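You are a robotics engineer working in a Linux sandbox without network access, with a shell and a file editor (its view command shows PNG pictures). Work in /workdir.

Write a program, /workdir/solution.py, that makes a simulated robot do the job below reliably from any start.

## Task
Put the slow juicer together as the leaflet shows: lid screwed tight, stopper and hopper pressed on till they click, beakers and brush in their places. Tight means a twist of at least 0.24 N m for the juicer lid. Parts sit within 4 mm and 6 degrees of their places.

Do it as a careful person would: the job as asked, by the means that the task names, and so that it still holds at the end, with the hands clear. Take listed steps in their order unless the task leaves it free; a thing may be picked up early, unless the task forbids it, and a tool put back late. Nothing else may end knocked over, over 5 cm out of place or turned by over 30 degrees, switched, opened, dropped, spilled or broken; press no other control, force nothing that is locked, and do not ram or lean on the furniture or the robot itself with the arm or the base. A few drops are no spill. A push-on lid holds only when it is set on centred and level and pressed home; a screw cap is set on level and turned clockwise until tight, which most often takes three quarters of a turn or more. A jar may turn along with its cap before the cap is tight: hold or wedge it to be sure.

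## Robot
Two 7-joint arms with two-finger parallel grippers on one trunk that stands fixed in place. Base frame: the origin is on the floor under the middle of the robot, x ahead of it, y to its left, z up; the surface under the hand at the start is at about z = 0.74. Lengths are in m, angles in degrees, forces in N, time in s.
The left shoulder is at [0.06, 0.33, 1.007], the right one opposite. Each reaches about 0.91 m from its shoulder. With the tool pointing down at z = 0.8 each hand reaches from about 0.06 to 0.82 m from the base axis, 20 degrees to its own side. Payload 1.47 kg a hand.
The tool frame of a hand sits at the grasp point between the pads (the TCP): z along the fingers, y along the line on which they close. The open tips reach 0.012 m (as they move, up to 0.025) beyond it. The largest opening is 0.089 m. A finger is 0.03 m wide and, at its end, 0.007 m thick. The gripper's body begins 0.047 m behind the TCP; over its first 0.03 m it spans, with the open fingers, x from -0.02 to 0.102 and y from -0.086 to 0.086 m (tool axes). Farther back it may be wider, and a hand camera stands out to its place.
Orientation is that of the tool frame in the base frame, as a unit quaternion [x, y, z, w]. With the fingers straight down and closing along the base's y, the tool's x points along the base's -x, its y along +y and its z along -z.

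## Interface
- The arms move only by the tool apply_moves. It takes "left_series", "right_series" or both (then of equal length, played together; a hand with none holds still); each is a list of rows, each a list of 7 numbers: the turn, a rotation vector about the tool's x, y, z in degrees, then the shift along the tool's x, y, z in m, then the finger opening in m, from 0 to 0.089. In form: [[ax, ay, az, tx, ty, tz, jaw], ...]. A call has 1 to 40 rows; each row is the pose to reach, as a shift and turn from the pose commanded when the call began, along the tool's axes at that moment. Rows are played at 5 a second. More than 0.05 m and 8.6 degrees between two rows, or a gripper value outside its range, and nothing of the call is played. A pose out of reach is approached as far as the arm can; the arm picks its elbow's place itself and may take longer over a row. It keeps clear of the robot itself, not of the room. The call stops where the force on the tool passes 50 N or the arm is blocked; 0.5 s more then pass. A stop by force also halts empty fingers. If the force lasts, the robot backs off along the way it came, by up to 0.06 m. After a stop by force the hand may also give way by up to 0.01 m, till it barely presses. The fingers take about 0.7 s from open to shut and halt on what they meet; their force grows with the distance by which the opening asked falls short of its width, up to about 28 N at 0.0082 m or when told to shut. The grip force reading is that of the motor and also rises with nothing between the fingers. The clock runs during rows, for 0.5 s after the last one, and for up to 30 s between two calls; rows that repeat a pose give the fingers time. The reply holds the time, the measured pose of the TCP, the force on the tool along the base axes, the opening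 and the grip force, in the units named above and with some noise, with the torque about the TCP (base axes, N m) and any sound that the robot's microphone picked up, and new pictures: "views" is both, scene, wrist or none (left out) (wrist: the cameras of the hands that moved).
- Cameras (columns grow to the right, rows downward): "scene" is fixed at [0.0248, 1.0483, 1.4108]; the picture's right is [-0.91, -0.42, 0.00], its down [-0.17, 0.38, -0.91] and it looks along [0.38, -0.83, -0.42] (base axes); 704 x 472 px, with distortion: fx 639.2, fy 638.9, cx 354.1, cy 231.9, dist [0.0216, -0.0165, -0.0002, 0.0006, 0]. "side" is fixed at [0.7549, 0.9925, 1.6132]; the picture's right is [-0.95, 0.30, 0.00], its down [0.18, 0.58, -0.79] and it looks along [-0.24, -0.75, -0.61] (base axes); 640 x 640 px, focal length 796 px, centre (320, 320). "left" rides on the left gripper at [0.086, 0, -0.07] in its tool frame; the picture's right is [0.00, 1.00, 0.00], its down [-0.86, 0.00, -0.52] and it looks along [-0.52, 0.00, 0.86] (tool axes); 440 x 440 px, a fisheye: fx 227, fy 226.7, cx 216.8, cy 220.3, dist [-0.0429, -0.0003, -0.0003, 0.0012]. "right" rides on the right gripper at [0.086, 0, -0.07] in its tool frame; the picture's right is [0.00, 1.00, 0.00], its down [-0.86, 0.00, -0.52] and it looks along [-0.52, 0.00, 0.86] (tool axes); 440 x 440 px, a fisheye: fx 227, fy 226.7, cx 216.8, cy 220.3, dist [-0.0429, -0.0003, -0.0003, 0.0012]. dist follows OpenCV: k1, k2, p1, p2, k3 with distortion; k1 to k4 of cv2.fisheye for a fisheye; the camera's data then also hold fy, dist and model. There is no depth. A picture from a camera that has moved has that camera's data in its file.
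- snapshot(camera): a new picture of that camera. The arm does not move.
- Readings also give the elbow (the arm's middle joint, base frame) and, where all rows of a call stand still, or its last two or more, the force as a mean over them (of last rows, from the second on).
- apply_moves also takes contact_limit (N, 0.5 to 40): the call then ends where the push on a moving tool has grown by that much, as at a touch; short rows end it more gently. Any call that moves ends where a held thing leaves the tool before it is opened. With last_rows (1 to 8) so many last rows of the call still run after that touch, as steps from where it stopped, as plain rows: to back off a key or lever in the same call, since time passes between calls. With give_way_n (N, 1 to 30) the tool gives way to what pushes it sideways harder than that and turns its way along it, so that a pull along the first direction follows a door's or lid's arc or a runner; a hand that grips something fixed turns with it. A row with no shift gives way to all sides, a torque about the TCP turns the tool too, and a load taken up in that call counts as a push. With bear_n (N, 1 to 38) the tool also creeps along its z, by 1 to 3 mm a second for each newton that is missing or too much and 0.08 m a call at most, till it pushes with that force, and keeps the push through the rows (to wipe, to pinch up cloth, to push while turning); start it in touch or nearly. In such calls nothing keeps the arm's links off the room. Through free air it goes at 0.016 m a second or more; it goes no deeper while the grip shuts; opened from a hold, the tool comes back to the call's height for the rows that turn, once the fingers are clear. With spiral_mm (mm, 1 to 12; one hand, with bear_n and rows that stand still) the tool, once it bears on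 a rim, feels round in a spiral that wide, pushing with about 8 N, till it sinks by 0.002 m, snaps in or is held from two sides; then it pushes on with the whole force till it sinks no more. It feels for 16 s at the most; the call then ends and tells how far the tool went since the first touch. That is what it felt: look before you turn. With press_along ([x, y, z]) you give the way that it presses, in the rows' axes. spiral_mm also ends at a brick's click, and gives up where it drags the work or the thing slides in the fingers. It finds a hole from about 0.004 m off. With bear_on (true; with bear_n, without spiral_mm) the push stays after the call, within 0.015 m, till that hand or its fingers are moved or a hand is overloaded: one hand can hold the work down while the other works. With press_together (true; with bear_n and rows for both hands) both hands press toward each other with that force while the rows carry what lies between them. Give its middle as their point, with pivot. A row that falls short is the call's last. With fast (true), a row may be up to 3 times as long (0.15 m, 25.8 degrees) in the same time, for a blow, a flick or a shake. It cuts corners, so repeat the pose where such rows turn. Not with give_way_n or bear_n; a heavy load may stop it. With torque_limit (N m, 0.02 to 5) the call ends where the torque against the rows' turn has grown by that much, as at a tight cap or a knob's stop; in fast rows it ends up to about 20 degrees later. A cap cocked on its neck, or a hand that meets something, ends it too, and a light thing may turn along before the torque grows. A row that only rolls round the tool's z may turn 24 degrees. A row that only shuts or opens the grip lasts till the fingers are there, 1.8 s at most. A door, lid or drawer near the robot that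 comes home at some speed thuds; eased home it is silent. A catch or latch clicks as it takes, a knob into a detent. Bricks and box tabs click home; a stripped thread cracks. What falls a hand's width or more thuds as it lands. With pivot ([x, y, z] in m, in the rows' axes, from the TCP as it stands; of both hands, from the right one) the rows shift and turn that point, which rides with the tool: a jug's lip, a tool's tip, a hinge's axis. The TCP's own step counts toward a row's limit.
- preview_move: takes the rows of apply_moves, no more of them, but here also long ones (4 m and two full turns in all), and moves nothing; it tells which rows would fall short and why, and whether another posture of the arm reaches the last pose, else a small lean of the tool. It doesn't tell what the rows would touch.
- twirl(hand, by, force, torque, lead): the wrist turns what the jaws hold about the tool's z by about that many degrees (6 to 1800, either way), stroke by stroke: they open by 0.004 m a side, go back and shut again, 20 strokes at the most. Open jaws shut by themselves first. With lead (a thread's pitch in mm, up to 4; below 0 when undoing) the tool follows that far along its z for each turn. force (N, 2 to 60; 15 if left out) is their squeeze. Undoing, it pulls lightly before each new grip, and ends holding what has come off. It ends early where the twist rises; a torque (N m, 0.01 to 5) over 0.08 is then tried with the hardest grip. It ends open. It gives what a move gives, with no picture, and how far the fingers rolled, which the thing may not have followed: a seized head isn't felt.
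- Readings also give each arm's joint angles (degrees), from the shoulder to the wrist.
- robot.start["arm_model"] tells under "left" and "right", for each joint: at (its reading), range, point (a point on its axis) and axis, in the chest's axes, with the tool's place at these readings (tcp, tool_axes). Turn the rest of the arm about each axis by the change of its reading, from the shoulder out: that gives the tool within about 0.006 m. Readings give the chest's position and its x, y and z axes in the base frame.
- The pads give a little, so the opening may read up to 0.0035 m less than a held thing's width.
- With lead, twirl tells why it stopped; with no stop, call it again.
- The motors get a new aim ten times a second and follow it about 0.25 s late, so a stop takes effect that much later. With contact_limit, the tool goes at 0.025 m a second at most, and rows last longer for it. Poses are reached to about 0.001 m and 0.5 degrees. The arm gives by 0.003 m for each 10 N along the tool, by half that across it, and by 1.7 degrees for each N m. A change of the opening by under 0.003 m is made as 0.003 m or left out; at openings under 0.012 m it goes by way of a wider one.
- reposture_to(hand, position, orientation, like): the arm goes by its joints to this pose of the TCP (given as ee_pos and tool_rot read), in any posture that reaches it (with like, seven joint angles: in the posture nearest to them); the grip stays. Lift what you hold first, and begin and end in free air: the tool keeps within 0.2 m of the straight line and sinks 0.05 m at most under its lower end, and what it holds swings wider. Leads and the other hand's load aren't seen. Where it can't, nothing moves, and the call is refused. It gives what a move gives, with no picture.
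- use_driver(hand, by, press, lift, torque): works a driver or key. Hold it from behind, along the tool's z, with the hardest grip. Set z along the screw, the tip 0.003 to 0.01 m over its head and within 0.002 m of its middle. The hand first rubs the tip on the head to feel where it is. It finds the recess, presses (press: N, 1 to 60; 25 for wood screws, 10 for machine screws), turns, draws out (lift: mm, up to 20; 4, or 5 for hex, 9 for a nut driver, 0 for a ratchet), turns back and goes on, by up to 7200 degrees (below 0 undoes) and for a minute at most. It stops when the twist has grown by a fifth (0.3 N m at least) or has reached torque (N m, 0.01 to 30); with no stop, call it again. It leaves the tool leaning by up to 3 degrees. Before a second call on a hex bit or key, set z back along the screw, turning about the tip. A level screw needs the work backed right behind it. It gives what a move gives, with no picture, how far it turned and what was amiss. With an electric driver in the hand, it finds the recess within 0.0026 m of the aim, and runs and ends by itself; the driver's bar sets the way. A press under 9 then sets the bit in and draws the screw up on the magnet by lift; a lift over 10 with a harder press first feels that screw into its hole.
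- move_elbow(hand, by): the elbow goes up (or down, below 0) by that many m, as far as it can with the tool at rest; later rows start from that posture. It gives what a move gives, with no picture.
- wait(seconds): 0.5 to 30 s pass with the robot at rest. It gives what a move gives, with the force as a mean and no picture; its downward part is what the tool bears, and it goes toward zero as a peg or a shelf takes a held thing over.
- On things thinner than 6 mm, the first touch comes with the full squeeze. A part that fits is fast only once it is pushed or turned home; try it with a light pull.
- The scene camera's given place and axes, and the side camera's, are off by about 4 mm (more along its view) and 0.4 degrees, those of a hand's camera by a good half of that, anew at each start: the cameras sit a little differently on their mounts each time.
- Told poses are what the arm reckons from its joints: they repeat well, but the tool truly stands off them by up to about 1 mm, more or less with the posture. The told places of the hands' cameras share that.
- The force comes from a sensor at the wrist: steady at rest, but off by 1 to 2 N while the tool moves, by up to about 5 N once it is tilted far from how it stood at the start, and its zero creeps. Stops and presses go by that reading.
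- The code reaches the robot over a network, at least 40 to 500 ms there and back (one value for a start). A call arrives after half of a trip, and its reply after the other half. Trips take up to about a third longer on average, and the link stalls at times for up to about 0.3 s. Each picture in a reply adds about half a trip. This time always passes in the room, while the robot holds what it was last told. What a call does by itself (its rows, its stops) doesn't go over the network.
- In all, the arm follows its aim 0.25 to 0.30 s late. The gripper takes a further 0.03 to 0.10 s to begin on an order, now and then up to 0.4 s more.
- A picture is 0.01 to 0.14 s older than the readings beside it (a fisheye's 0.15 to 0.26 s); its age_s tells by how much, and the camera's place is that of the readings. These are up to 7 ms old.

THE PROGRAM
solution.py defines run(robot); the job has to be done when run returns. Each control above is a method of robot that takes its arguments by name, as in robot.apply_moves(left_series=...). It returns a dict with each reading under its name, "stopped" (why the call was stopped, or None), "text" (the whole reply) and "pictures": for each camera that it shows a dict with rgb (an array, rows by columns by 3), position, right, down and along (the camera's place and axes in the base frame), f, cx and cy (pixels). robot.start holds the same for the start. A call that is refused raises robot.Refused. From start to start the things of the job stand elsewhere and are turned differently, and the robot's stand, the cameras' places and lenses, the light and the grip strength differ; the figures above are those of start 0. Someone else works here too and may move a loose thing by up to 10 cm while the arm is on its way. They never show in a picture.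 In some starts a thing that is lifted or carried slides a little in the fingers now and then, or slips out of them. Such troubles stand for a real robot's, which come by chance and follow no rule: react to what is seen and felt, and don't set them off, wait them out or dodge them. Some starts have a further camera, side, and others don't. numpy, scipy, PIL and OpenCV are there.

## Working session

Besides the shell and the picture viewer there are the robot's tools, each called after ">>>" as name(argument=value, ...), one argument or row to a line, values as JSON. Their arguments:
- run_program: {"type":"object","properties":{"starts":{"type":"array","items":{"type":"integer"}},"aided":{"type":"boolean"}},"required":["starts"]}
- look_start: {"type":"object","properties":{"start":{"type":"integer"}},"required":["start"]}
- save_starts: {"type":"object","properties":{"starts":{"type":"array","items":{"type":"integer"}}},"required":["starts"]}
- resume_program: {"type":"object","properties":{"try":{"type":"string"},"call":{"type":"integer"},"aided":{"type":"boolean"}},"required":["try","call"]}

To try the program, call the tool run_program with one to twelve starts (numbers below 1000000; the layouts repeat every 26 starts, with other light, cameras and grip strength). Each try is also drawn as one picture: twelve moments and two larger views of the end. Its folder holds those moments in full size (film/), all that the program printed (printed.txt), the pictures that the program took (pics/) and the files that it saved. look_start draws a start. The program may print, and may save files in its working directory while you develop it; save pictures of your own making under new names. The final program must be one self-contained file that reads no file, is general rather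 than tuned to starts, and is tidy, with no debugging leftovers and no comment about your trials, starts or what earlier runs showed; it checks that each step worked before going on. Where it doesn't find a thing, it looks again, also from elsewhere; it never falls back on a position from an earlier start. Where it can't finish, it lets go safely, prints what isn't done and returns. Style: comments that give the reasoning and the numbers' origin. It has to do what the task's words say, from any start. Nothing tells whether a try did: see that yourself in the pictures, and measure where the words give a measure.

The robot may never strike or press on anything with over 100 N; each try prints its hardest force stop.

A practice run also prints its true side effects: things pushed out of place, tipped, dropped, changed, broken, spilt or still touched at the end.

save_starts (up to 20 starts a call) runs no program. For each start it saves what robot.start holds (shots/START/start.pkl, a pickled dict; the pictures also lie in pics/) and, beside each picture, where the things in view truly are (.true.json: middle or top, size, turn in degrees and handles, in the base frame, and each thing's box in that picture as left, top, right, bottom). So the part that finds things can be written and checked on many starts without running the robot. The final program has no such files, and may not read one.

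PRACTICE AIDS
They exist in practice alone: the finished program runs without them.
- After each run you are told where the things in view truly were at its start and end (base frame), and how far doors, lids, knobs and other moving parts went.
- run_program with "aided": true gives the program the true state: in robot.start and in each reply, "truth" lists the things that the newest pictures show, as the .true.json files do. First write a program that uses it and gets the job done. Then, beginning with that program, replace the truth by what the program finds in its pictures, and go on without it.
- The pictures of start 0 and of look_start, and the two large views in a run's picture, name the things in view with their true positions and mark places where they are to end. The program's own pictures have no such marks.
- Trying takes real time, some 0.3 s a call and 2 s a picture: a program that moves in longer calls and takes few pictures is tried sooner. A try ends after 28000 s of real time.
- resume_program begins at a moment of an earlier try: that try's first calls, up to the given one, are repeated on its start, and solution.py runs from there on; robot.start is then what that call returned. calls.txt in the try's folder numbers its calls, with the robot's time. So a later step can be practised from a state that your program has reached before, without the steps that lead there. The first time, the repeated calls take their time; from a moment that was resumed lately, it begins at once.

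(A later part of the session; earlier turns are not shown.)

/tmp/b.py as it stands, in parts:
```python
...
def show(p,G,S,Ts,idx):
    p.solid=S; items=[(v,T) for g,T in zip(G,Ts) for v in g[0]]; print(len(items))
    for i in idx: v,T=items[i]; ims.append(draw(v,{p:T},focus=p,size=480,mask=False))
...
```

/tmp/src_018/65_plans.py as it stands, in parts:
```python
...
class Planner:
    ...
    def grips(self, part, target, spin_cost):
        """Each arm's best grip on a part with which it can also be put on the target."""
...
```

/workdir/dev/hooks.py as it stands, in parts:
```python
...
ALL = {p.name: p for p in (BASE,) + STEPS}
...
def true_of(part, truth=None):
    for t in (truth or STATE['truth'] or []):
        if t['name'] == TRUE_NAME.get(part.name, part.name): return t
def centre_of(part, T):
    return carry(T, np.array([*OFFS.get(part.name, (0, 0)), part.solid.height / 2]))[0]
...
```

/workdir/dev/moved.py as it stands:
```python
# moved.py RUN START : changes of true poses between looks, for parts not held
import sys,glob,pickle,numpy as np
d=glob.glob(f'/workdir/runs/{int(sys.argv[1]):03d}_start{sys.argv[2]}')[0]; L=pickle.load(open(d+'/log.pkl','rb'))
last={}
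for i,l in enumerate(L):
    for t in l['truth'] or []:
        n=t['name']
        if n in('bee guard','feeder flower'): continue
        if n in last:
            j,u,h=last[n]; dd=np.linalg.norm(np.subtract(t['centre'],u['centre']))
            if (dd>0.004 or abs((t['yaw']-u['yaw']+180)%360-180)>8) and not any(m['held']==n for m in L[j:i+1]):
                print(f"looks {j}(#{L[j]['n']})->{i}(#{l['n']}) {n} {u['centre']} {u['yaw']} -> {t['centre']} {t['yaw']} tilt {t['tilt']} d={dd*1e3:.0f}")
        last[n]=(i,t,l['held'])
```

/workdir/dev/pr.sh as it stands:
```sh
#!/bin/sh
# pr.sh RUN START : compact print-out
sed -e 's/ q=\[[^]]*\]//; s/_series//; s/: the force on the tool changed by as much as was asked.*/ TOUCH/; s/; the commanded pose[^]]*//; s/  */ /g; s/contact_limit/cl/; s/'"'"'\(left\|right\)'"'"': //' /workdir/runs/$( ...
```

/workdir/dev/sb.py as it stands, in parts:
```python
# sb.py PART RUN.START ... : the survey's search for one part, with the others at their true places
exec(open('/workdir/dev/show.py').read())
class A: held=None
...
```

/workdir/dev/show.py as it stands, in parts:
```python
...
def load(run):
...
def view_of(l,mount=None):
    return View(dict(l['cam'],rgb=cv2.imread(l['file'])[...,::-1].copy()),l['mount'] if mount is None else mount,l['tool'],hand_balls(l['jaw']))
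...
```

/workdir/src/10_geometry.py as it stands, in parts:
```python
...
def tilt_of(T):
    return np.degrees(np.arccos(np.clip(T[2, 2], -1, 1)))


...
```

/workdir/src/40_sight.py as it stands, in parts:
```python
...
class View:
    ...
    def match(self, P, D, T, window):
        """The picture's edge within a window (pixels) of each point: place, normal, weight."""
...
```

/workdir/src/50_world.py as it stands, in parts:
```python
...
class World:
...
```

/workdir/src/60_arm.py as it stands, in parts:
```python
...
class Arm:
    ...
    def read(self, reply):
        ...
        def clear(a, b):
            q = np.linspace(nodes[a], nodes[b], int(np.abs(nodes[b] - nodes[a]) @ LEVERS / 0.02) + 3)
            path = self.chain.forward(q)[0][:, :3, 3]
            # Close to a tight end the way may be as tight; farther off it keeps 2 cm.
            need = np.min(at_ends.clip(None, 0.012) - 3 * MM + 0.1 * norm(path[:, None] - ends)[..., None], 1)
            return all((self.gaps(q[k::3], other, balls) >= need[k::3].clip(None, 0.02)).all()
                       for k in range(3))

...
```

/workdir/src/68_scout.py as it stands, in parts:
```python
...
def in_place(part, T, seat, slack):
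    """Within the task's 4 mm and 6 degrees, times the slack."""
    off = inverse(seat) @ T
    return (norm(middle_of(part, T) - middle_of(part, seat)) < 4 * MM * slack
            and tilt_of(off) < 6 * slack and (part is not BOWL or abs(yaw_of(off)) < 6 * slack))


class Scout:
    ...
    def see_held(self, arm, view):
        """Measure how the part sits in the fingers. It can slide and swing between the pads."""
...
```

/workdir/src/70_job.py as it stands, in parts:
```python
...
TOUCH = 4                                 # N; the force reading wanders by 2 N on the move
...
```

```bash
cd /workdir; cat > dev/ev.sh <<'E'
#!/bin/sh
# ev.sh RUN START : events only
/workdir/dev/pr.sh $1 $2 | awk '/^ #/{n=$1} {print (/^ #/ ? "" : n " ") $0}' | grep -vE ' search |TOUCH$|heard: snap|rose to the torque' | grep -E 'UNSURE|Setback|HUNT|REFUSED|Not done|together|Trace|Error|heard|stopped|out of reach|cpu|PLAN.*(none|RELAY|grip=1)|in_place.*False|spiral' | sed 's/ yaw=[-0-9.]* / /; s/M=\[[^]]*\] //; s/ tyaw=[-0-9.]*//' | cut -c1-${3:-170}
E
for s in 3 4 5 6; do echo == $s; dev/ev.sh 20 $s; python dev/moved.py 20 $s | grep -vE " d=[0-5]$"; done; grep -h in_place runs/020*/printed.txt | python -c "
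import sys,re,numpy as np
from collections import defaultdict
R=defaultdict(list)
for l in sys.stdin:
    m=re.match(r'\s*in_place (.*) (True|False) off=\[(.*)\] tilt=(\S+)',l); R[m[1]].append([*map(float,m[3].split()),float(m[4])])
for k,v in R.items():
    v=np.array(v); print(k,len(v),'xy max %.1f z %.1f..%.1f tilt %.1f'%(np.hypot(v[:,0],v[:,1]).max(),v[:,2].min(),v[:,2].max(),v[:,3].max()))
"
```

```text
== 3
 #122 t=251.1 apply l p=[660.3 69.9 857.3] F=[-0.5, -0.6, 0.1] w=0.0 {23} ['stopped in row 11 (left hand): the held thing left the tool]
#122 Setback: the spout stopper slipped out of the fingers
#132  in_place spout stopper False off=[ 49.3 48.7 -115.3] tilt=82.9 yaw=-148.4
#132 HUNT spout stopper c=[643.8 103.9 763.2] tilt=82.9 | err=[-0.2 -0.1 1.2] ttilt=85 8s
#132 PLAN spout stopper cost=6.2 left grip=1 pitch=45 0.2s
 #153 t=321.4 apply l p=[602.4 71.2 899.3] F=[0.0, -0.3, 3.2] w=20.8 {5, 'bear_n': 6, 'spiral_mm': 4} ['the left tool went since the first touch: [-0.0021, -0.0002, -0.00
#183 Setback: the fingers missed the wiper frame
#186  confirm wiper frame s=0.09 n=536 UNSURE c=[ 474.7 -386.9 770.5] tilt=0.0 | err=[ 13.7 -91.9 0.5] ttilt=0
#186 Setback: the wiper frame is not where it was
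#196  in_place wiper frame False off=[-131.8 -273.1 -117.5] tilt=0.0 yaw=84.0
#196 HUNT wiper frame c=[ 461.3 -295.2 770.5] tilt=0.0 | err=[ 0.3 -0.2 0.5] ttilt=0 3s
 #269 t=554.4 apply r p=[590.3 -18.1 991. ] F=[-1.1, 1.1, 0.1] w=41.5 {5, 'bear_n': 6, 'spiral_mm': 4} ['the right tool went since the first touch: [-0.0016, -0.0018, -0.
 #315 t=670.9 apply r p=[ 595.8 -17.4 1055.3] F=[-0.5, -0.2, -0.2] w=75.3 {4} ['stopped in row 4 (right hand): the held thing left the tool]
 #338 t=735.4 apply r p=[ 589. -16.5 1051. ] F=[1.9, 0.6, 5.2] w=28.5 {5, 'bear_n': 6, 'spiral_mm': 4} ['the right tool went since the first touch: [-0.0002, -0.0033, -0.
#339 Setback: the food pusher does not go down
 #349 t=775.6 apply r p=[ 583.7 -14.9 1051.5] F=[2.0, -0.6, 5.5] w=28.5 {5, 'bear_n': 6, 'spiral_mm': 4} ['the right tool went since the first touch: [-0.0028, -0.0007, -
#350 Setback: the food pusher does not go down
 #351 t=785.7 apply r p=[426.3 169.7 873.1] F=[-2.4, 0.3, -0.2] w=0.0 {34} ['stopped in row 32 (right hand): the held thing left the tool]
#351 Setback: the food pusher slipped out of the fingers
#364  in_place food pusher False off=[-205.8 144.3 -236.6] tilt=83.0 yaw=-162.9
#364 HUNT food pusher c=[387.6 126. 761.4] tilt=83.0 | err=[-1.4 -1. -0.6] ttilt=83 3s
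 #385 t=853.3 apply l p=[ 594.3 -12.8 1051.5] F=[0.6, -0.5, 0.1] w=28.5 {5, 'bear_n': 6, 'spiral_mm': 4} ['the left tool went since the first touch: [0.0032, -0.0004, -0.
#446 The juicer is put together.
#446 cpu 73.167210216
looks 23(#118)->24(#127) spout stopper [0.72, 0.076, 0.751] -80.0 -> [0.644, 0.104, 0.762] -152.0 tilt 85 d=82
looks 33(#179)->34(#187) wiper frame [0.463, -0.38, 0.77] 85.0 -> [0.461, -0.295, 0.77] 84.0 tilt 0 d=85
== 4
#114  confirm spout stopper s=0.10 n=62 UNSURE c=[517.2 305.3 750.5] tilt=0.0 | err=[ 84.2 -22.7 -0.5] ttilt=0
#114 Setback: the spout stopper is not where it was
#125  in_place spout stopper False off=[-137.8 312.2 -128. ] tilt=0.0 yaw=-10.2
#125 HUNT spout stopper c=[433. 325.9 750.5] tilt=0.0 | err=[-0. -2.1 -0.5] ttilt=0 1s
#180 PLAN strainer cone cost=0.5 right grip=0 pitch=0 RELAY [420. 190.] tilt=0 5.8s
 #298 t=661.9 apply l p=[ 643.9 22.2 1025.7] F=[-1.1, -3.5, 4.1] w=74.7 {4} ['stopped in row 4 (left hand): the held thing left the tool]
#376  in_place juicer lid False off=[ 3.5 -1.2 -0.7] tilt=0.8 yaw=45.0
#381  in_place juicer lid False off=[ 2.8 -2.5 0.8] tilt=1.1 yaw=45.0
#384  in_place juicer lid False off=[ 2.8 -2.7 0.7] tilt=1.0 yaw=45.0
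#384 Setback: the juicer lid is not in its place
#396 HUNT juicer hopper c=[ 643. 28.6 1000.8] tilt=0.1 | err=[-0. 0.6 1.8] ttilt=0 20s
#441 HUNT food pusher c=[175.4 391.5 765.9] tilt=115.7 | err=[-468.6 362.5 -232.1] ttilt=0 54s
#441 Setback: no hand can get at it
#441 Setback: no hand can get at it
#441 Setback: no hand can get at it
#441 Setback: no hand can get at it
#441 Setback: no hand can get at it
#441 Setback: no hand can get at it
#441 Setback: no hand can get at it
#441 Setback: no hand can get at it
#444 Not done: juicer lid, juicer hopper, food pusher
#444 cpu 143.624820085
looks 22(#112)->23(#115) spout stopper [0.519, 0.311, 0.751] -9.0 -> [0.433, 0.328, 0.751] -9.0 tilt 0 d=88
== 5
 #226 t=450.8 apply r p=[585. -23.1 991.1] F=[-0.8, -0.4, 0.1] w=41.2 {5, 'bear_n': 6, 'spiral_mm': 4} ['the right tool went since the first touch: [-0.0005, 0.0018, -0.0
 #273 t=561.9 apply r p=[ 584.6 -22.3 1051.3] F=[-0.3, -0.1, 0.2] w=76.8 {4} ['stopped in row 4 (right hand): the held thing left the tool]
 #296 t=623.8 apply r p=[ 574.4 -26.6 1052.4] F=[3.4, 0.0, 6.3] w=28.4 {5, 'bear_n': 6, 'spiral_mm': 4} ['the right tool went since the first touch: [-0.0025, -0.0034, -0
#297 Setback: the food pusher does not go down
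 #307 t=661.0 apply r p=[ 575.6 -23.3 1051.5] F=[1.1, -2.4, 6.2] w=28.4 {5, 'bear_n': 6, 'spiral_mm': 4} ['the right tool went since the first touch: [-0.0007, 0.0012, -0
#308 Setback: the food pusher does not go down
 #333 t=736.9 apply r p=[ 578.8 -30.1 1051.4] F=[2.7, 0.0, 5.6] w=28.4 {5, 'bear_n': 6, 'spiral_mm': 4} ['the right tool went since the first touch: [-0.0013, 0.0, -0.000
#334 Setback: the food pusher does not go down
 #344 t=775.2 apply r p=[ 579.6 -36.9 1052. ] F=[1.8, 3.9, 7.4] w=28.4 {5, 'bear_n': 6, 'spiral_mm': 4} ['the right tool went since the first touch: [0.0, -0.0057, 0.0004
#345 Setback: the food pusher does not go down
 #370 t=847.1 apply r p=[ 587.4 -31.9 1050.7] F=[-3.0, 3.8, 5.9] w=28.4 {5, 'bear_n': 6, 'spiral_mm': 4} ['the right tool went since the first touch: [0.0045, 0.0008, -0.
#371 Setback: the food pusher does not go down
 #381 t=885.6 apply r p=[ 583.1 -34.8 1050.9] F=[1.9, 2.3, 5.3] w=28.4 {5, 'bear_n': 6, 'spiral_mm': 4} ['the right tool went since the first touch: [-0.0009, -0.0022, -0
#382 Setback: the food pusher does not go down
 #410 t=950.1 apply l p=[ 574.6 -22.8 1052.2] F=[0.4, -0.4, 0.7] w=28.4 {5, 'bear_n': 6, 'spiral_mm': 4} ['the left tool went since the first touch: [-0.0005, 0.0004, -0.
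#411 Setback: the food pusher does not go down
 #421 t=973.6 apply l p=[ 573.6 -21.7 1055.9] F=[0.4, -0.9, -2.2] w=28.4 {5, 'bear_n': 6, 'spiral_mm': 4} ['the left tool went since the first touch: [-0.001, 0.0013, -0.
#422 Setback: the food pusher does not go down
#488 The juicer is put together.
#488 cpu 67.838855262
== 6
#76 Setback: the foam sieve slipped out of the fingers
 #77 t=160.6 repos r p=[607.3 68.1 879.1] F=[0.2, -0.3, -0.1] w=0.0 {} ['stopped (right hand): the held thing left the tool]
#77 Setback: the right arm was held up on its way
#87  in_place foam sieve False off=[ 3.7 0.8 11.6] tilt=26.0 yaw=-13.3
#87 HUNT foam sieve c=[611.7 71.1 829.1] tilt=26.0 | err=[0.7 1.1 1.1] ttilt=26 2s
#217  sight_seated auger s=0.29 n=146 UNSURE c=[603.3 -28. 902.1] tilt=1.1 | err=[ 0.3 -0. -0.9] ttilt=0 d=1.3
 #240 t=476.1 apply r p=[594.5 -20.5 991.2] F=[0.1, -0.7, -1.4] w=41.5 {5, 'bear_n': 6, 'spiral_mm': 4} ['the right tool went since the first touch: [-0.0059, 0.0007, -0.
 #284 t=573.0 apply l p=[ 616.5 -29.1 1038. ] F=[-0.5, 0.2, 3.9] w=73.7 {5, 'bear_n': 20} ['stopped in row 3 (left hand): the held thing left the tool]
 #286 t=576.6 apply l p=[ 611.5 -26.5 1043.1] F=[0.6, -0.1, 1.1] w=77.3 {4} ['stopped in row 3 (left hand): the held thing left the tool]
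#369 The juicer is put together.
#369 cpu 62.371888683
looks 15(#71)->16(#82) foam sieve [0.369, 0.029, 0.753] -7.0 -> [0.611, 0.07, 0.828] -22.0 tilt 26 d=257
juice beaker 33 xy max 1.8 z 0.0..1.7 tilt 1.2
pulp beaker 24 xy max 1.6 z -0.1..1.3 tilt 1.2
foam sieve 31 xy max 3.8 z -1.4..11.6 tilt 26.0
juicing bowl 12 xy max 1.3 z -0.0..0.6 tilt 0.3
spout stopper 44 xy max 341.3 z -128.0..1.5 tilt 82.9
wiper frame 13 xy max 303.2 z -117.5..0.7 tilt 0.2
strainer cone 12 xy max 0.9 z 0.6..0.8 tilt 0.6
auger 11 xy max 1.2 z -0.2..0.8 tilt 0.9
juicer lid 27 xy max 3.9 z -0.9..0.9 tilt 1.1
juicer hopper 24 xy max 4.6 z -1.2..1.4 tilt 0.5
food pusher 13 xy max 251.3 z -236.6..0.9 tilt 83.0
cleaning brush 30 xy max 2.2 z -0.7..1.1 tilt 1.8
```

```bash
cd /workdir && cat > dev/seg.sh <<'E'
#!/bin/sh
# seg.sh RUN START FROM TO
/workdir/dev/pr.sh $1 $2 | awk -v a=$3 -v b=$4 '/^ #/{n=substr($1,2)+0} n>=a && n<=b' | grep -v ' review ' | sed 's/ t=[0-9.]*//; s/ tyaw=[-0-9.]*//; s/the \(left\|right\) tool went since the first touch/went/; s/stopped in row \([0-9]*\) ([a-z]* hand)/stop\1/' | cut -c1-${5:-210}
E
chmod +x dev/seg.sh; dev/seg.sh 20 6 279 289; echo; dev/seg.sh 20 4 292 299; echo;  dev/seg.sh 20 5 268 273; echo; dev/seg.sh 20 5 283 297 260; echo;  dev/seg.sh 20 5 218 227
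```

```text
 #279 wait l p=[ 607. -28.1 1084. ] F=[0.2, -0.1, 0.7] M=[0.03, 0.06, -0.01] w=76.8 {} 
 confirm juicer hopper s=0.84 n=281 c=[ 604.4 -25.5 1000.5] yaw=-2.9 tilt=0.0 | err=[0.4 1.5 0.5] ttilt=0
 #281 apply l p=[ 613.8 -32.2 1051.5] F=[-0.1, -0.1, 1.2] M=[0.03, 0.02, 0.01] w=76.8 {2, 'cl': 4} 
 #282 apply l p=[ 613.8 -31.7 1040. ] F=[0.0, -0.6, 1.7] M=[0.1, 0.07, 0.01] w=76.8 {11, 'cl': 3} ["stop10 TOUCH
 #283 apply l p=[ 615.7 -30. 1037.3] F=[1.7, 2.3, 10.2] M=[0.31, 0.02, -0.05] w=76.3 {5, 'bear_n': 12} 
 #284 apply l p=[ 616.5 -29.1 1038. ] F=[-0.5, 0.2, 3.9] M=[0.17, 0.05, 0.01] w=73.7 {5, 'bear_n': 20} ['stop3: the held thing left the tool]
 #285 apply l p=[ 622.1 -23.3 1021.1] F=[5.0, 6.1, 11.8] M=[0.05, 0.16, -0.22] w=80.4 {5, 'bear_n': 29} ['heard: snap']
 #286 apply l p=[ 611.5 -26.5 1043.1] F=[0.6, -0.1, 1.1] M=[0.04, 0.12, -0.01] w=77.3 {4} ['stop3: the held thing left the tool]
 #287 wait l p=[ 611.4 -26.5 1043.1] F=[0.5, -0.2, 0.8] M=[0.04, 0.1, 0.0] w=77.3 {} 
 sight_seated juicer hopper s=0.78 n=304 c=[602.5 -26.6 999. ] yaw=-2.9 tilt=0.4 | err=[ 0.5 1.4 -0. ] ttilt=0 d=2.3
 in_place juicer hopper True off=[-2.7 0.4 -0. ] tilt=0.4 yaw=-30.0
 in_place juicer hopper True off=[-2.7 0.4 -0. ] tilt=0.4 yaw=-30.0
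 in_place juicer hopper True off=[-2.7 0.4 -0. ] tilt=0.4 yaw=-30.0
PLAN food pusher cost=1.5 right grip=0 pitch=15 0.7s
 #289 repos l p=[ 299.7 329.6 1046.5] F=[0.5, -0.3, 0.9] M=[0.05, 0.07, -0.02] w=77.3 {} 

 #292 apply l p=[ 652.7 23.3 1052.3] F=[0.3, 0.0, 0.9] M=[0.0, 0.09, 0.01] w=76.8 {2, 'cl': 4} 
 #293 apply l p=[ 653.1 23.6 1041. ] F=[-0.1, -0.3, 1.2] M=[0.03, 0.06, 0.02] w=76.8 {11, 'cl': 3} ["stop8 TOUCH
 #294 apply l p=[ 652.7 20.8 1037.3] F=[-2.4, -2.1, 9.9] M=[-0.14, 0.17, 0.06] w=78.9 {5, 'bear_n': 12} 
 #295 apply l p=[ 649.3 12.8 1032.4] F=[-4.7, -10.5, 14.3] M=[-0.23, 0.29, 0.15] w=75.7 {5, 'bear_n': 20} 
 #296 apply l p=[ 652.7 19. 1011.2] F=[-1.7, -4.8, 12.5] M=[0.44, -0.24, 0.11] w=83.5 {5, 'bear_n': 29} 
 #297 apply l p=[ 652.9 16.1 1004.3] F=[-6.3, -6.0, 30.9] M=[0.76, -0.29, 0.39] w=83.5 {5, 'bear_n': 38} ['heard: snap']
 #298 apply l p=[ 643.9 22.2 1025.7] F=[-1.1, -3.5, 4.1] M=[0.0, 0.13, 0.05] w=74.7 {4} ['stop4: the held thing left the tool]
 #299 wait l p=[ 644.4 23.2 1026.8] F=[-1.4, -4.1, 5.5] M=[0.02, 0.11, 0.04] w=75.9 {} 
 sight_seated juicer hopper s=0.72 n=315 c=[644.5 29.8 997.8] yaw=-5.6 tilt=0.4 | err=[ 0.5 -0.2 -1.2] ttilt=0 d=3.3
 in_place juicer hopper True off=[ 1.5 4.4 -1.2] tilt=0.4 yaw=-60.0
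 in_place juicer hopper True off=[ 1.5 4.4 -1.2] tilt=0.4 yaw=-60.0
 in_place juicer hopper True off=[ 1.5 4.4 -1.2] tilt=0.4 yaw=-60.0
PLAN food pusher cost=2.5 right grip=0 pitch=30 0.7s

 #268 apply r p=[ 584.9 -22.6 1049.8] F=[-0.2, -0.3, 0.4] M=[0.05, -0.03, 0.0] w=77.2 {2, 'cl': 4} 
 #269 apply r p=[ 584.9 -22.6 1037.1] F=[-0.5, -0.5, 0.7] M=[0.09, -0.03, 0.0] w=77.2 {11, 'cl': 3} ["stop9 TOUCH
 #270 apply r p=[ 585.5 -22.8 1037.1] F=[-0.9, -1.5, 12.2] M=[-0.1, -0.03, 0.0] w=75.2 {5, 'bear_n': 12} 
 #271 apply r p=[ 585.9 -22.8 1036.4] F=[-2.6, -1.6, 19.9] M=[-0.09, 0.07, 0.0] w=75.6 {5, 'bear_n': 20} 
 #272 apply r p=[ 585.9 -22.8 1032.9] F=[-5.9, -4.1, 28.4] M=[-0.1, 0.18, 0.03] w=80.8 {5, 'bear_n': 29} ['heard: snap']
 #273 apply r p=[ 584.6 -22.3 1051.3] F=[-0.3, -0.1, 0.2] M=[0.03, -0.05, 0.0] w=76.8 {4} ['stop4: the held thing left the tool]

 #283 apply r p=[ 761.2 -359.2 876.2] F=[-0.5, -0.1, -0.2] M=[0.03, -0.05, 0.0] w=28.4 {6} 
 #284 apply r p=[ 581. -23.2 1137.4] F=[-0.2, 0.0, -0.1] M=[0.02, -0.02, 0.0] w=28.4 {39} 
 #285 wait r p=[ 581.1 -23.2 1137.4] F=[-0.2, -0.1, 0.0] M=[0.02, -0.01, 0.01] w=28.4 {} 
 swung food pusher s=0.72 n=110 c=[ 585.5 -23.4 1088.2] yaw=7.7 tilt=3.8 | err=[ 0.5 -0.4 5.2] ttilt=0 d=5.5
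 confirm juicer hopper s=0.71 n=139 c=[584.7 -22.8 999. ] yaw=-7.2 tilt=0.0 | err=[-0.3 0.2 0. ] ttilt=0
 #287 apply r p=[ 577.5 -22.7 1131.9] F=[-0.4, -0.3, -0.2] M=[0.05, -0.03, 0.02] w=28.4 {23} 
 #288 wait r p=[ 576.5 -22.7 1132.8] F=[-0.4, 0.1, -0.2] M=[0.0, -0.04, 0.0] w=28.4 {} 
 swung food pusher s=0.73 n=110 c=[ 584. -22.5 1083.9] yaw=7.7 tilt=0.5 | err=[1. 0.5 4.9] ttilt=4 d=0.1
 confirm juicer hopper s=0.67 n=131 c=[584.9 -22.6 999. ] yaw=-7.2 tilt=0.0 | err=[-0.1 0.4 0. ] ttilt=0
 #290 apply r p=[ 576.9 -22.6 1124.5] F=[-0.2, -0.2, -0.2] M=[0.04, -0.01, 0.01] w=28.4 {1} 
 #291 apply r p=[ 577. -22.8 1097.6] F=[-0.2, 0.1, -0.2] M=[0.0, -0.02, 0.0] w=28.4 {2, 'cl': 4} 
 #292 apply r p=[ 576.8 -23. 1053.1] F=[0.1, 0.1, 0.6] M=[0.0, -0.02, 0.0] w=28.4 {28, 'cl': 4} ["stop24 TOUCH
 #293 wait r p=[ 576.8 -23. 1053.1] F=[-0.2, 0.0, 0.2] M=[0.0, -0.04, 0.01] w=28.4 {} 
 swung food pusher s=0.54 n=98 c=[ 584.4 -23. 1004.4] yaw=8.0 tilt=0.5 | err=[ 0.4 -0. 5.4] ttilt=4 d=0.7
 #295 apply r p=[ 576.9 -23. 1053. ] F=[-1.2, -0.5, 4.0] M=[-0.03, 0.01, 0.01] w=28.4 {5, 'bear_n': 4} 
 #296 apply r p=[ 574.4 -26.6 1052.4] F=[3.4, 0.0, 6.3] M=[-0.01, -0.2, 0.05] w=28.4 {5, 'bear_n': 6, 'spiral_mm': 4} ['went: [-0.0025, -0.0034, -0.0004]']
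 #297 apply r p=[ 572.5 -25.7 1126.3] F=[-0.1, 0.0, -0.4] M=[0.02, -0.01, 0.0] w=28.4 {11} 
Setback: the food pusher does not go down

 #218 wait r p=[ 587. -23.7 1056.8] F=[-0.3, -0.4, -1.2] M=[0.08, -0.06, 0.01] w=41.2 {} 
 swung juicer lid s=0.73 n=424 c=[ 586.8 -24.1 1012.2] yaw=22.3 tilt=0.8 | err=[ 0.8 0.9 -0.8] ttilt=0 d=0.9
 confirm juicing bowl s=0.50 n=124 c=[576. -25. 876.] yaw=82.8 tilt=0.0 | err=[ 0. -1. 0.] ttilt=0
 #220 apply r p=[ 585.2 -25.6 1049.4] F=[-0.4, 0.0, -1.1] M=[0.01, -0.06, 0.02] w=41.2 {1} 
 #221 apply r p=[ 585.2 -24.1 1009.1] F=[-0.5, 0.1, -1.1] M=[0.0, -0.07, 0.02] w=41.2 {3, 'cl': 4} 
 #222 apply r p=[ 585.6 -24.5 1000.1] F=[0.0, 0.1, 0.1] M=[0.03, -0.01, 0.01] w=41.2 {12, 'cl': 4} ["stop8 TOUCH
 #223 wait r p=[ 585.6 -24.6 1000.1] F=[-0.2, -0.1, 0.0] M=[0.06, -0.04, 0.0] w=41.2 {} 
 swung juicer lid s=0.67 n=422 c=[586. -25. 955.8] yaw=22.9 tilt=0.4 | err=[ 1. 1. -0.2] ttilt=1 d=0.7
 #225 apply r p=[585.6 -24.6 999.8] F=[-0.4, 0.2, 3.1] M=[0.06, 0.12, 0.03] w=41.2 {5, 'bear_n': 4} 
 #226 apply r p=[585. -23.1 991.1] F=[-0.8, -0.4, 0.1] M=[0.1, -0.09, 0.03] w=41.2 {5, 'bear_n': 6, 'spiral_mm': 4} ['went: [-0.0005, 0.0018, -0.0089]', 'stop5: it sank and bears again, or is held from two side
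 #227 apply r p=[585. -23.1 991.1] F=[-0.2, 0.0, 0.2] M=[0.02, -0.04, 0.01] w=61.6 {1} 
```

```bash
cd /workdir && cat > dev/h1.py <<'E'
# h1.py RUN.START.. : first in-hand look after each lift: nominal error, near and far fits
exec(open('/workdir/dev/show.py').read())
class A: pass
rows=[]; S=[]
class Sp(Sighting):
    def __init__(s,*a): super().__init__(*a); S.append(s)
Sighting=Sp
for run in sys.argv[1:]:
    L=load(run)
    for i,l in enumerate(L):
        if l['held'] and not L[i-1]['held'] and l['file']:
            p=ALL[l['held']]; t=true_of(p,l['truth'])
            if not t: continue
            w=World(); w.at={ALL[n]:T for n,T in l['at'].items()}; a=A(); a.held=p; a.grip=p.grips[l.get('grip') or 0]; a.T=l['tool']; a.hold=l['hold']; T0=a.T@a.hold
            S.clear(); Scout(w,[a],None).see_held(a,view_of(l)); e=lambda T:f"{(centre_of(p,T)-t['centre'])*1e3}{tilt_of(T):.0f}".replace('[ ','[').replace('  ',' ')
            rows.append((p.name,f"{run}:{i} t{t['tilt']} nom{e(T0)} near {S[0].score:.2f}{e(S[0].T)} far {S[2].score:.2f}"+(e(S[2].T)+' FAR' if S[2].score>S[0].score else '')))
for n in sorted({r[0] for r in rows}):
    print(n)
    for r in rows:
        if r[0]==n: print('  ',r[1].replace('  ',' '))
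E
export OMP_NUM_THREADS=1; python dev/h1.py 19.1 19.2 20.3 20.4 20.5 20.6 | sed 's/\([ [-]\)0\./\1./g'
```

```text
auger
   19.1:40 t1 nom[-1.5 -.2 .4]0 near .55[-2.1 .5 -.8]1 far .64[-1.4 .6 -1.6]2 FAR
   19.1:42 t0 nom[-.9 -.1 .1]0 near .54[-1.9 -. .3]0 far .48
   19.2:34 t29 nom[-14.6 -5.1 .2]1 near .07[-14.3 -5.3 .1]1 far .18[-11.4 -.2 -4. ]9 FAR
   19.2:46 t2 nom[.3 .3 -2.5]0 near .63[.1 .1 -1.9]1 far .60
   20.3:46 t0 nom[-.4 -.3 -.3]0 near .63[-.3 .3 -.4]1 far .59
   20.4:41 t0 nom[2.1 -1.3 .2]0 near .57[1.6 -1.7 .5]1 far .53
   20.5:34 t0 nom[.8 .6 -.3]0 near .55[. .1 -.4]0 far .49
   20.6:39 t0 nom[-.1 .2 .5]0 near .49[.3 .7 .3]1 far .41
cleaning brush
   19.1:60 t1 nom[-.6 -1. 2.1]0 near .65[-1.7 1.1 1.4]1 far .69[.1 1.3 -.1]1 FAR
   19.2:65 t1 nom[.3 -.6 1.7]0 near .74[-.8 2.2 1.3]1 far .70
   20.3:76 t0 nom[.5 -.8 -.6]0 near .72[-.7 -.2 -.4]1 far .73[-1.7 -.4 3.1]0 FAR
   20.4:59 t0 nom[. .5 .8]0 near .48[-1.1 .6 .8]1 far .45
   20.5:81 t1 nom[1. .3 -.2]0 near .54[-.3 1.2 -.6]0 far .51
   20.6:59 t0 nom[-.3 .2 .8]0 near .68[-.1 2.1 .6]1 far .68
foam sieve
   19.1:16 t0 nom[-.5 -.7 -3.2]0 near .75[.5 -1.6 -1.1]2 far .70
   19.2:16 t0 nom[-.2 -.6 .4]0 near .87[-.6 -.8 .5]0 far .82
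   20.3:16 t0 nom[-.1 . .3]0 near .85[-.5 .2 .7]0 far .79
   20.4:16 t1 nom[-.5 .7 -.6]0 near .83[.3 .7 -1.3]0 far .77
   20.5:16 t0 nom[.1 1.9 -.5]0 near .79[-.8 1.1 . ]1 far .74
   20.6:20 t1 nom[1.5 1.4 -.4]0 near .72[1.3 .5 -.1]0 far .69
food pusher
   19.1:56 t0 nom[-1.3 .1 -.3]0 near .74[-.9 -.2 .1]1 far .64
   19.2:61 t0 nom[-1.1 -.5 -.1]0 near .78[-.5 -.9 .3]1 far .72
   20.3:61 t0 nom[-.2 -.9 -.3]0 near .69[.1 -.9 . ]1 far .75[.5 -1.2 4.9]4 FAR
   20.3:71 t3 nom[1.6 3. .7]0 near .77[.3 -.1 .3]3 far .74
   20.4:55 t0 nom[-.8 -.5 -.3]0 near .70[-1. -.2 -.3]0 far .62
   20.5:49 t0 nom[-.3 -.2 .5]0 near .72[-.1 -.4 .7]1 far .72[.5 -.4 5.2]4 FAR
   20.5:56 t0 nom[-.5 .3 .1]0 near .70[-.1 .3 .4]1 far .73[.1 .6 4.9]4 FAR
   20.5:63 t0 nom[-.1 -.3 -.6]0 near .71[-. .2 -.3]1 far .73[. .8 4.7]4 FAR
   20.5:70 t0 nom[-.9 1.6 .1]0 near .70[-.6 1.2 .3]1 far .73[-.4 .8 5.3]4 FAR
   20.5:77 t1 nom[.1 .3 -.6]0 near .67[.1 -.2 -.1]0 far .62
   20.6:55 t0 nom[-.7 .2 .2]0 near .71[-.3 -.5 .3]1 far .70
juice beaker
   19.1:9 t0 nom[-.1 .1 -.1]0 near .83[-.6 .6 1.4]1 far .78
   19.2:9 t0 nom[. . .4]0 near .86[. 1. 1.3]0 far .82
   20.3:9 t0 nom[-.3 -1.2 .1]0 near .84[.3 -.3 .7]0 far .78
   20.4:9 t0 nom[1.2 .2 .8]0 near .80[1. -.5 .7]1 far .74
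   20.5:9 t0 nom[.5 1.2 .1]0 near .93[-.2 . 1.5]0 far .89
   20.6:9 t0 nom[-.1 .1 . ]0 near .84[-.9 .7 1.5]0 far .79
juicer hopper
   19.1:51 t2 nom[1.6 -1.6 .6]0 near .67[1. -.9 -.4]2 far .61
   19.2:56 t2 nom[.2 -2.8 .2]0 near .72[-1. -2. -.1]1 far .70
   20.3:56 t2 nom[-.6 -3.4 -.2]0 near .72[-1.5 -3.2 -.6]1 far .68
   20.4:50 t2 nom[.2 -2.5 -.1]0 near .73[-.3 -3.1 1.1]1 far .68
   20.5:44 t2 nom[.4 -.6 .7]0 near .69[-.5 -1.3 .8]1 far .66
   20.6:50 t1 nom[1.9 -1.2 .8]0 near .71[.9 -.6 .3]1 far .70
juicer lid
   19.1:45 t0 nom[-.3 1.1 -.5]0 near .64[-1. 1.2 .9]3 far .62
   19.2:49 t0 nom[-.1 .7 -.2]0 near .78[-.5 -.5 -.6]0 far .73
   20.3:49 t0 nom[-.4 -.3 -.4]0 near .71[-.4 -. .3]3 far .61
   20.4:44 t0 nom[-.3 .5 -.4]0 near .68[.7 .9 -.6]1 far .63
   20.5:37 t0 nom[.9 .2 -.6]0 near .73[.8 .9 -.8]1 far .68
   20.6:43 t0 nom[.2 -.3 -.3]0 near .62[-.2 -.6 -.3]1 far .56
juicing bowl
   19.1:20 t0 nom[-.6 -1.2 .3]0 near .63[-.4 -.3 .3]0 far .59
   19.2:20 t0 nom[.1 . .4]0 near .68[-.6 .7 .6]0 far .63
   20.3:20 t0 nom[-.4 .8 . ]0 near .67[-.8 -.5 .5]0 far .62
   20.4:20 t1 nom[.6 1.9 .7]0 near .57[1.2 -.3 .8]0 far .52
   20.5:20 t1 nom[1. .2 .7]0 near .62[-.8 -.3 1.4]0 far .57
   20.6:24 t0 nom[-.5 -1.2 .1]0 near .63[.6 .4 .3]0 far .58
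pulp beaker
   19.1:12 t0 nom[.5 .1 .1]0 near .75[-.1 -.2 .8]1 far .72
   19.2:12 t0 nom[.1 .6 -.3]0 near .89[-.3 -.6 -. ]0 far .85
   20.3:12 t0 nom[-.2 .4 -.2]0 near .87[.2 .1 .5]0 far .81
   20.4:12 t0 nom[1.2 1.2 .1]0 near .79[1.4 -.7 .9]1 far .76
   20.5:12 t0 nom[-.1 -.1 -1. ]0 near .82[.1 .3 .7]0 far .78
   20.6:12 t0 nom[-.2 -1.2 .2]0 near .69[-.8 -1.2 .4]1 far .64
spout stopper
   19.1:24 t0 nom[.6 .5 -.6]0 near .51[-.3 .7 -.3]0 far .52[-.4 .1 .4]0 FAR
   19.2:24 t0 nom[.4 .3 -.5]0 near .47[-. -. -.2]0 far .44
   20.3:29 t3 nom[.7 1.4 1.2]0 near .74[1.4 1. .7]1 far .73
   20.4:29 t0 nom[-.4 1.1 . ]0 near .64[.7 1. .4]0 far .50
   20.5:24 t0 nom[-.2 -.8 .1]0 near .49[.1 -.8 -.1]0 far .43
   20.6:28 t0 nom[1. -.8 -.6]0 near .77[1.1 -1.2 -.2]1 far .70
strainer cone
   19.1:32 t0 nom[-.7 .4 -.6]0 near .68[-.2 -.2 .2]0 far .63
   19.2:31 t0 nom[-.3 -.3 .3]0 near .76[-.3 .2 .2]0 far .71
   20.3:43 t0 nom[-.3 -.7 .1]0 near .75[.5 -.6 .3]0 far .71
   20.4:36 t0 nom[.1 1. .2]0 near .70[-.5 1.3 .3]1 far .65
   20.4:38 t0 nom[1. 1. .4]0 near .74[.3 -.1 .3]0 far .70
   20.5:31 t0 nom[-.2 .4 -.4]0 near .77[.1 .4 -.1]0 far .72
   20.6:36 t0 nom[-.8 -.3 .1]0 near .70[-.9 -.2 .6]1 far .65
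wiper frame
   19.1:29 t0 nom[-.7 -.9 -.3]0 near .78[-.4 1. -.3]0 far .74
   19.2:28 t0 nom[1.3 .3 -.9]0 near .80[.1 -.3 -.6]0 far .77
   20.3:39 t0 nom[1.5 -1.3 -.2]0 near .77[1.2 -.3 .2]0 far .72
   20.4:33 t0 nom[.4 1.1 -.8]0 near .78[-.8 .8 -.3]0 far .74
   20.5:28 t0 nom[-.8 .1 -1.4]0 near .81[.4 -.3 .7]0 far .77
   20.6:33 t0 nom[-.6 .5 -.6]0 near .80[-.7 .1 .2]0 far .75
```

```bash
cd /workdir; ls; wc -l src/* dev/*.py dev/*.sh; cat dev/build.sh
```

```text
dev
pics
runs
shots
solution.py
src
start0
v
   283 src/10_geometry.py
   152 src/20_body.py
   147 src/30_parts.py
   235 src/40_sight.py
   176 src/45_search.py
    81 src/50_world.py
   255 src/60_arm.py
   180 src/65_plans.py
   226 src/68_scout.py
   312 src/70_job.py
    15 dev/c2.py
    10 dev/col.py
    88 dev/common.py
    19 dev/d1.py
     9 dev/ed.py
    12 dev/f1.py
    50 dev/fake.py
    13 dev/g1.py
    14 dev/g2.py
    22 dev/g3.py
    12 dev/gal.py
    94 dev/geo_fit.py
     4 dev/go.py
    20 dev/h1.py
    92 dev/hooks.py
    34 dev/kin0.py
    51 dev/lib0.py
    33 dev/m1.py
     9 dev/m2.py
    27 dev/m3.py
     4 dev/mounts.py
    13 dev/moved.py
    11 dev/p1.py
    21 dev/p2.py
     5 dev/raw.py
     7 dev/resume.py
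    12 dev/s2.py
    18 dev/sb.py
    43 dev/sfit.py
    22 dev/shapes_try.py
    37 dev/show.py
    16 dev/stat.py
    13 dev/sv.py
    10 dev/zoom.py
     5 dev/build.sh
     3 dev/ev.sh
     3 dev/pr.sh
     3 dev/seg.sh
  2921 total
#!/bin/sh
# build.sh [dev [extra.py]]
cd /workdir; cat src/*.py > solution.py
if [ "$1" = dev ]; then cat dev/hooks.py $2 >> solution.py; fi
python -c "import solution"; rm -rf __pycache__
```

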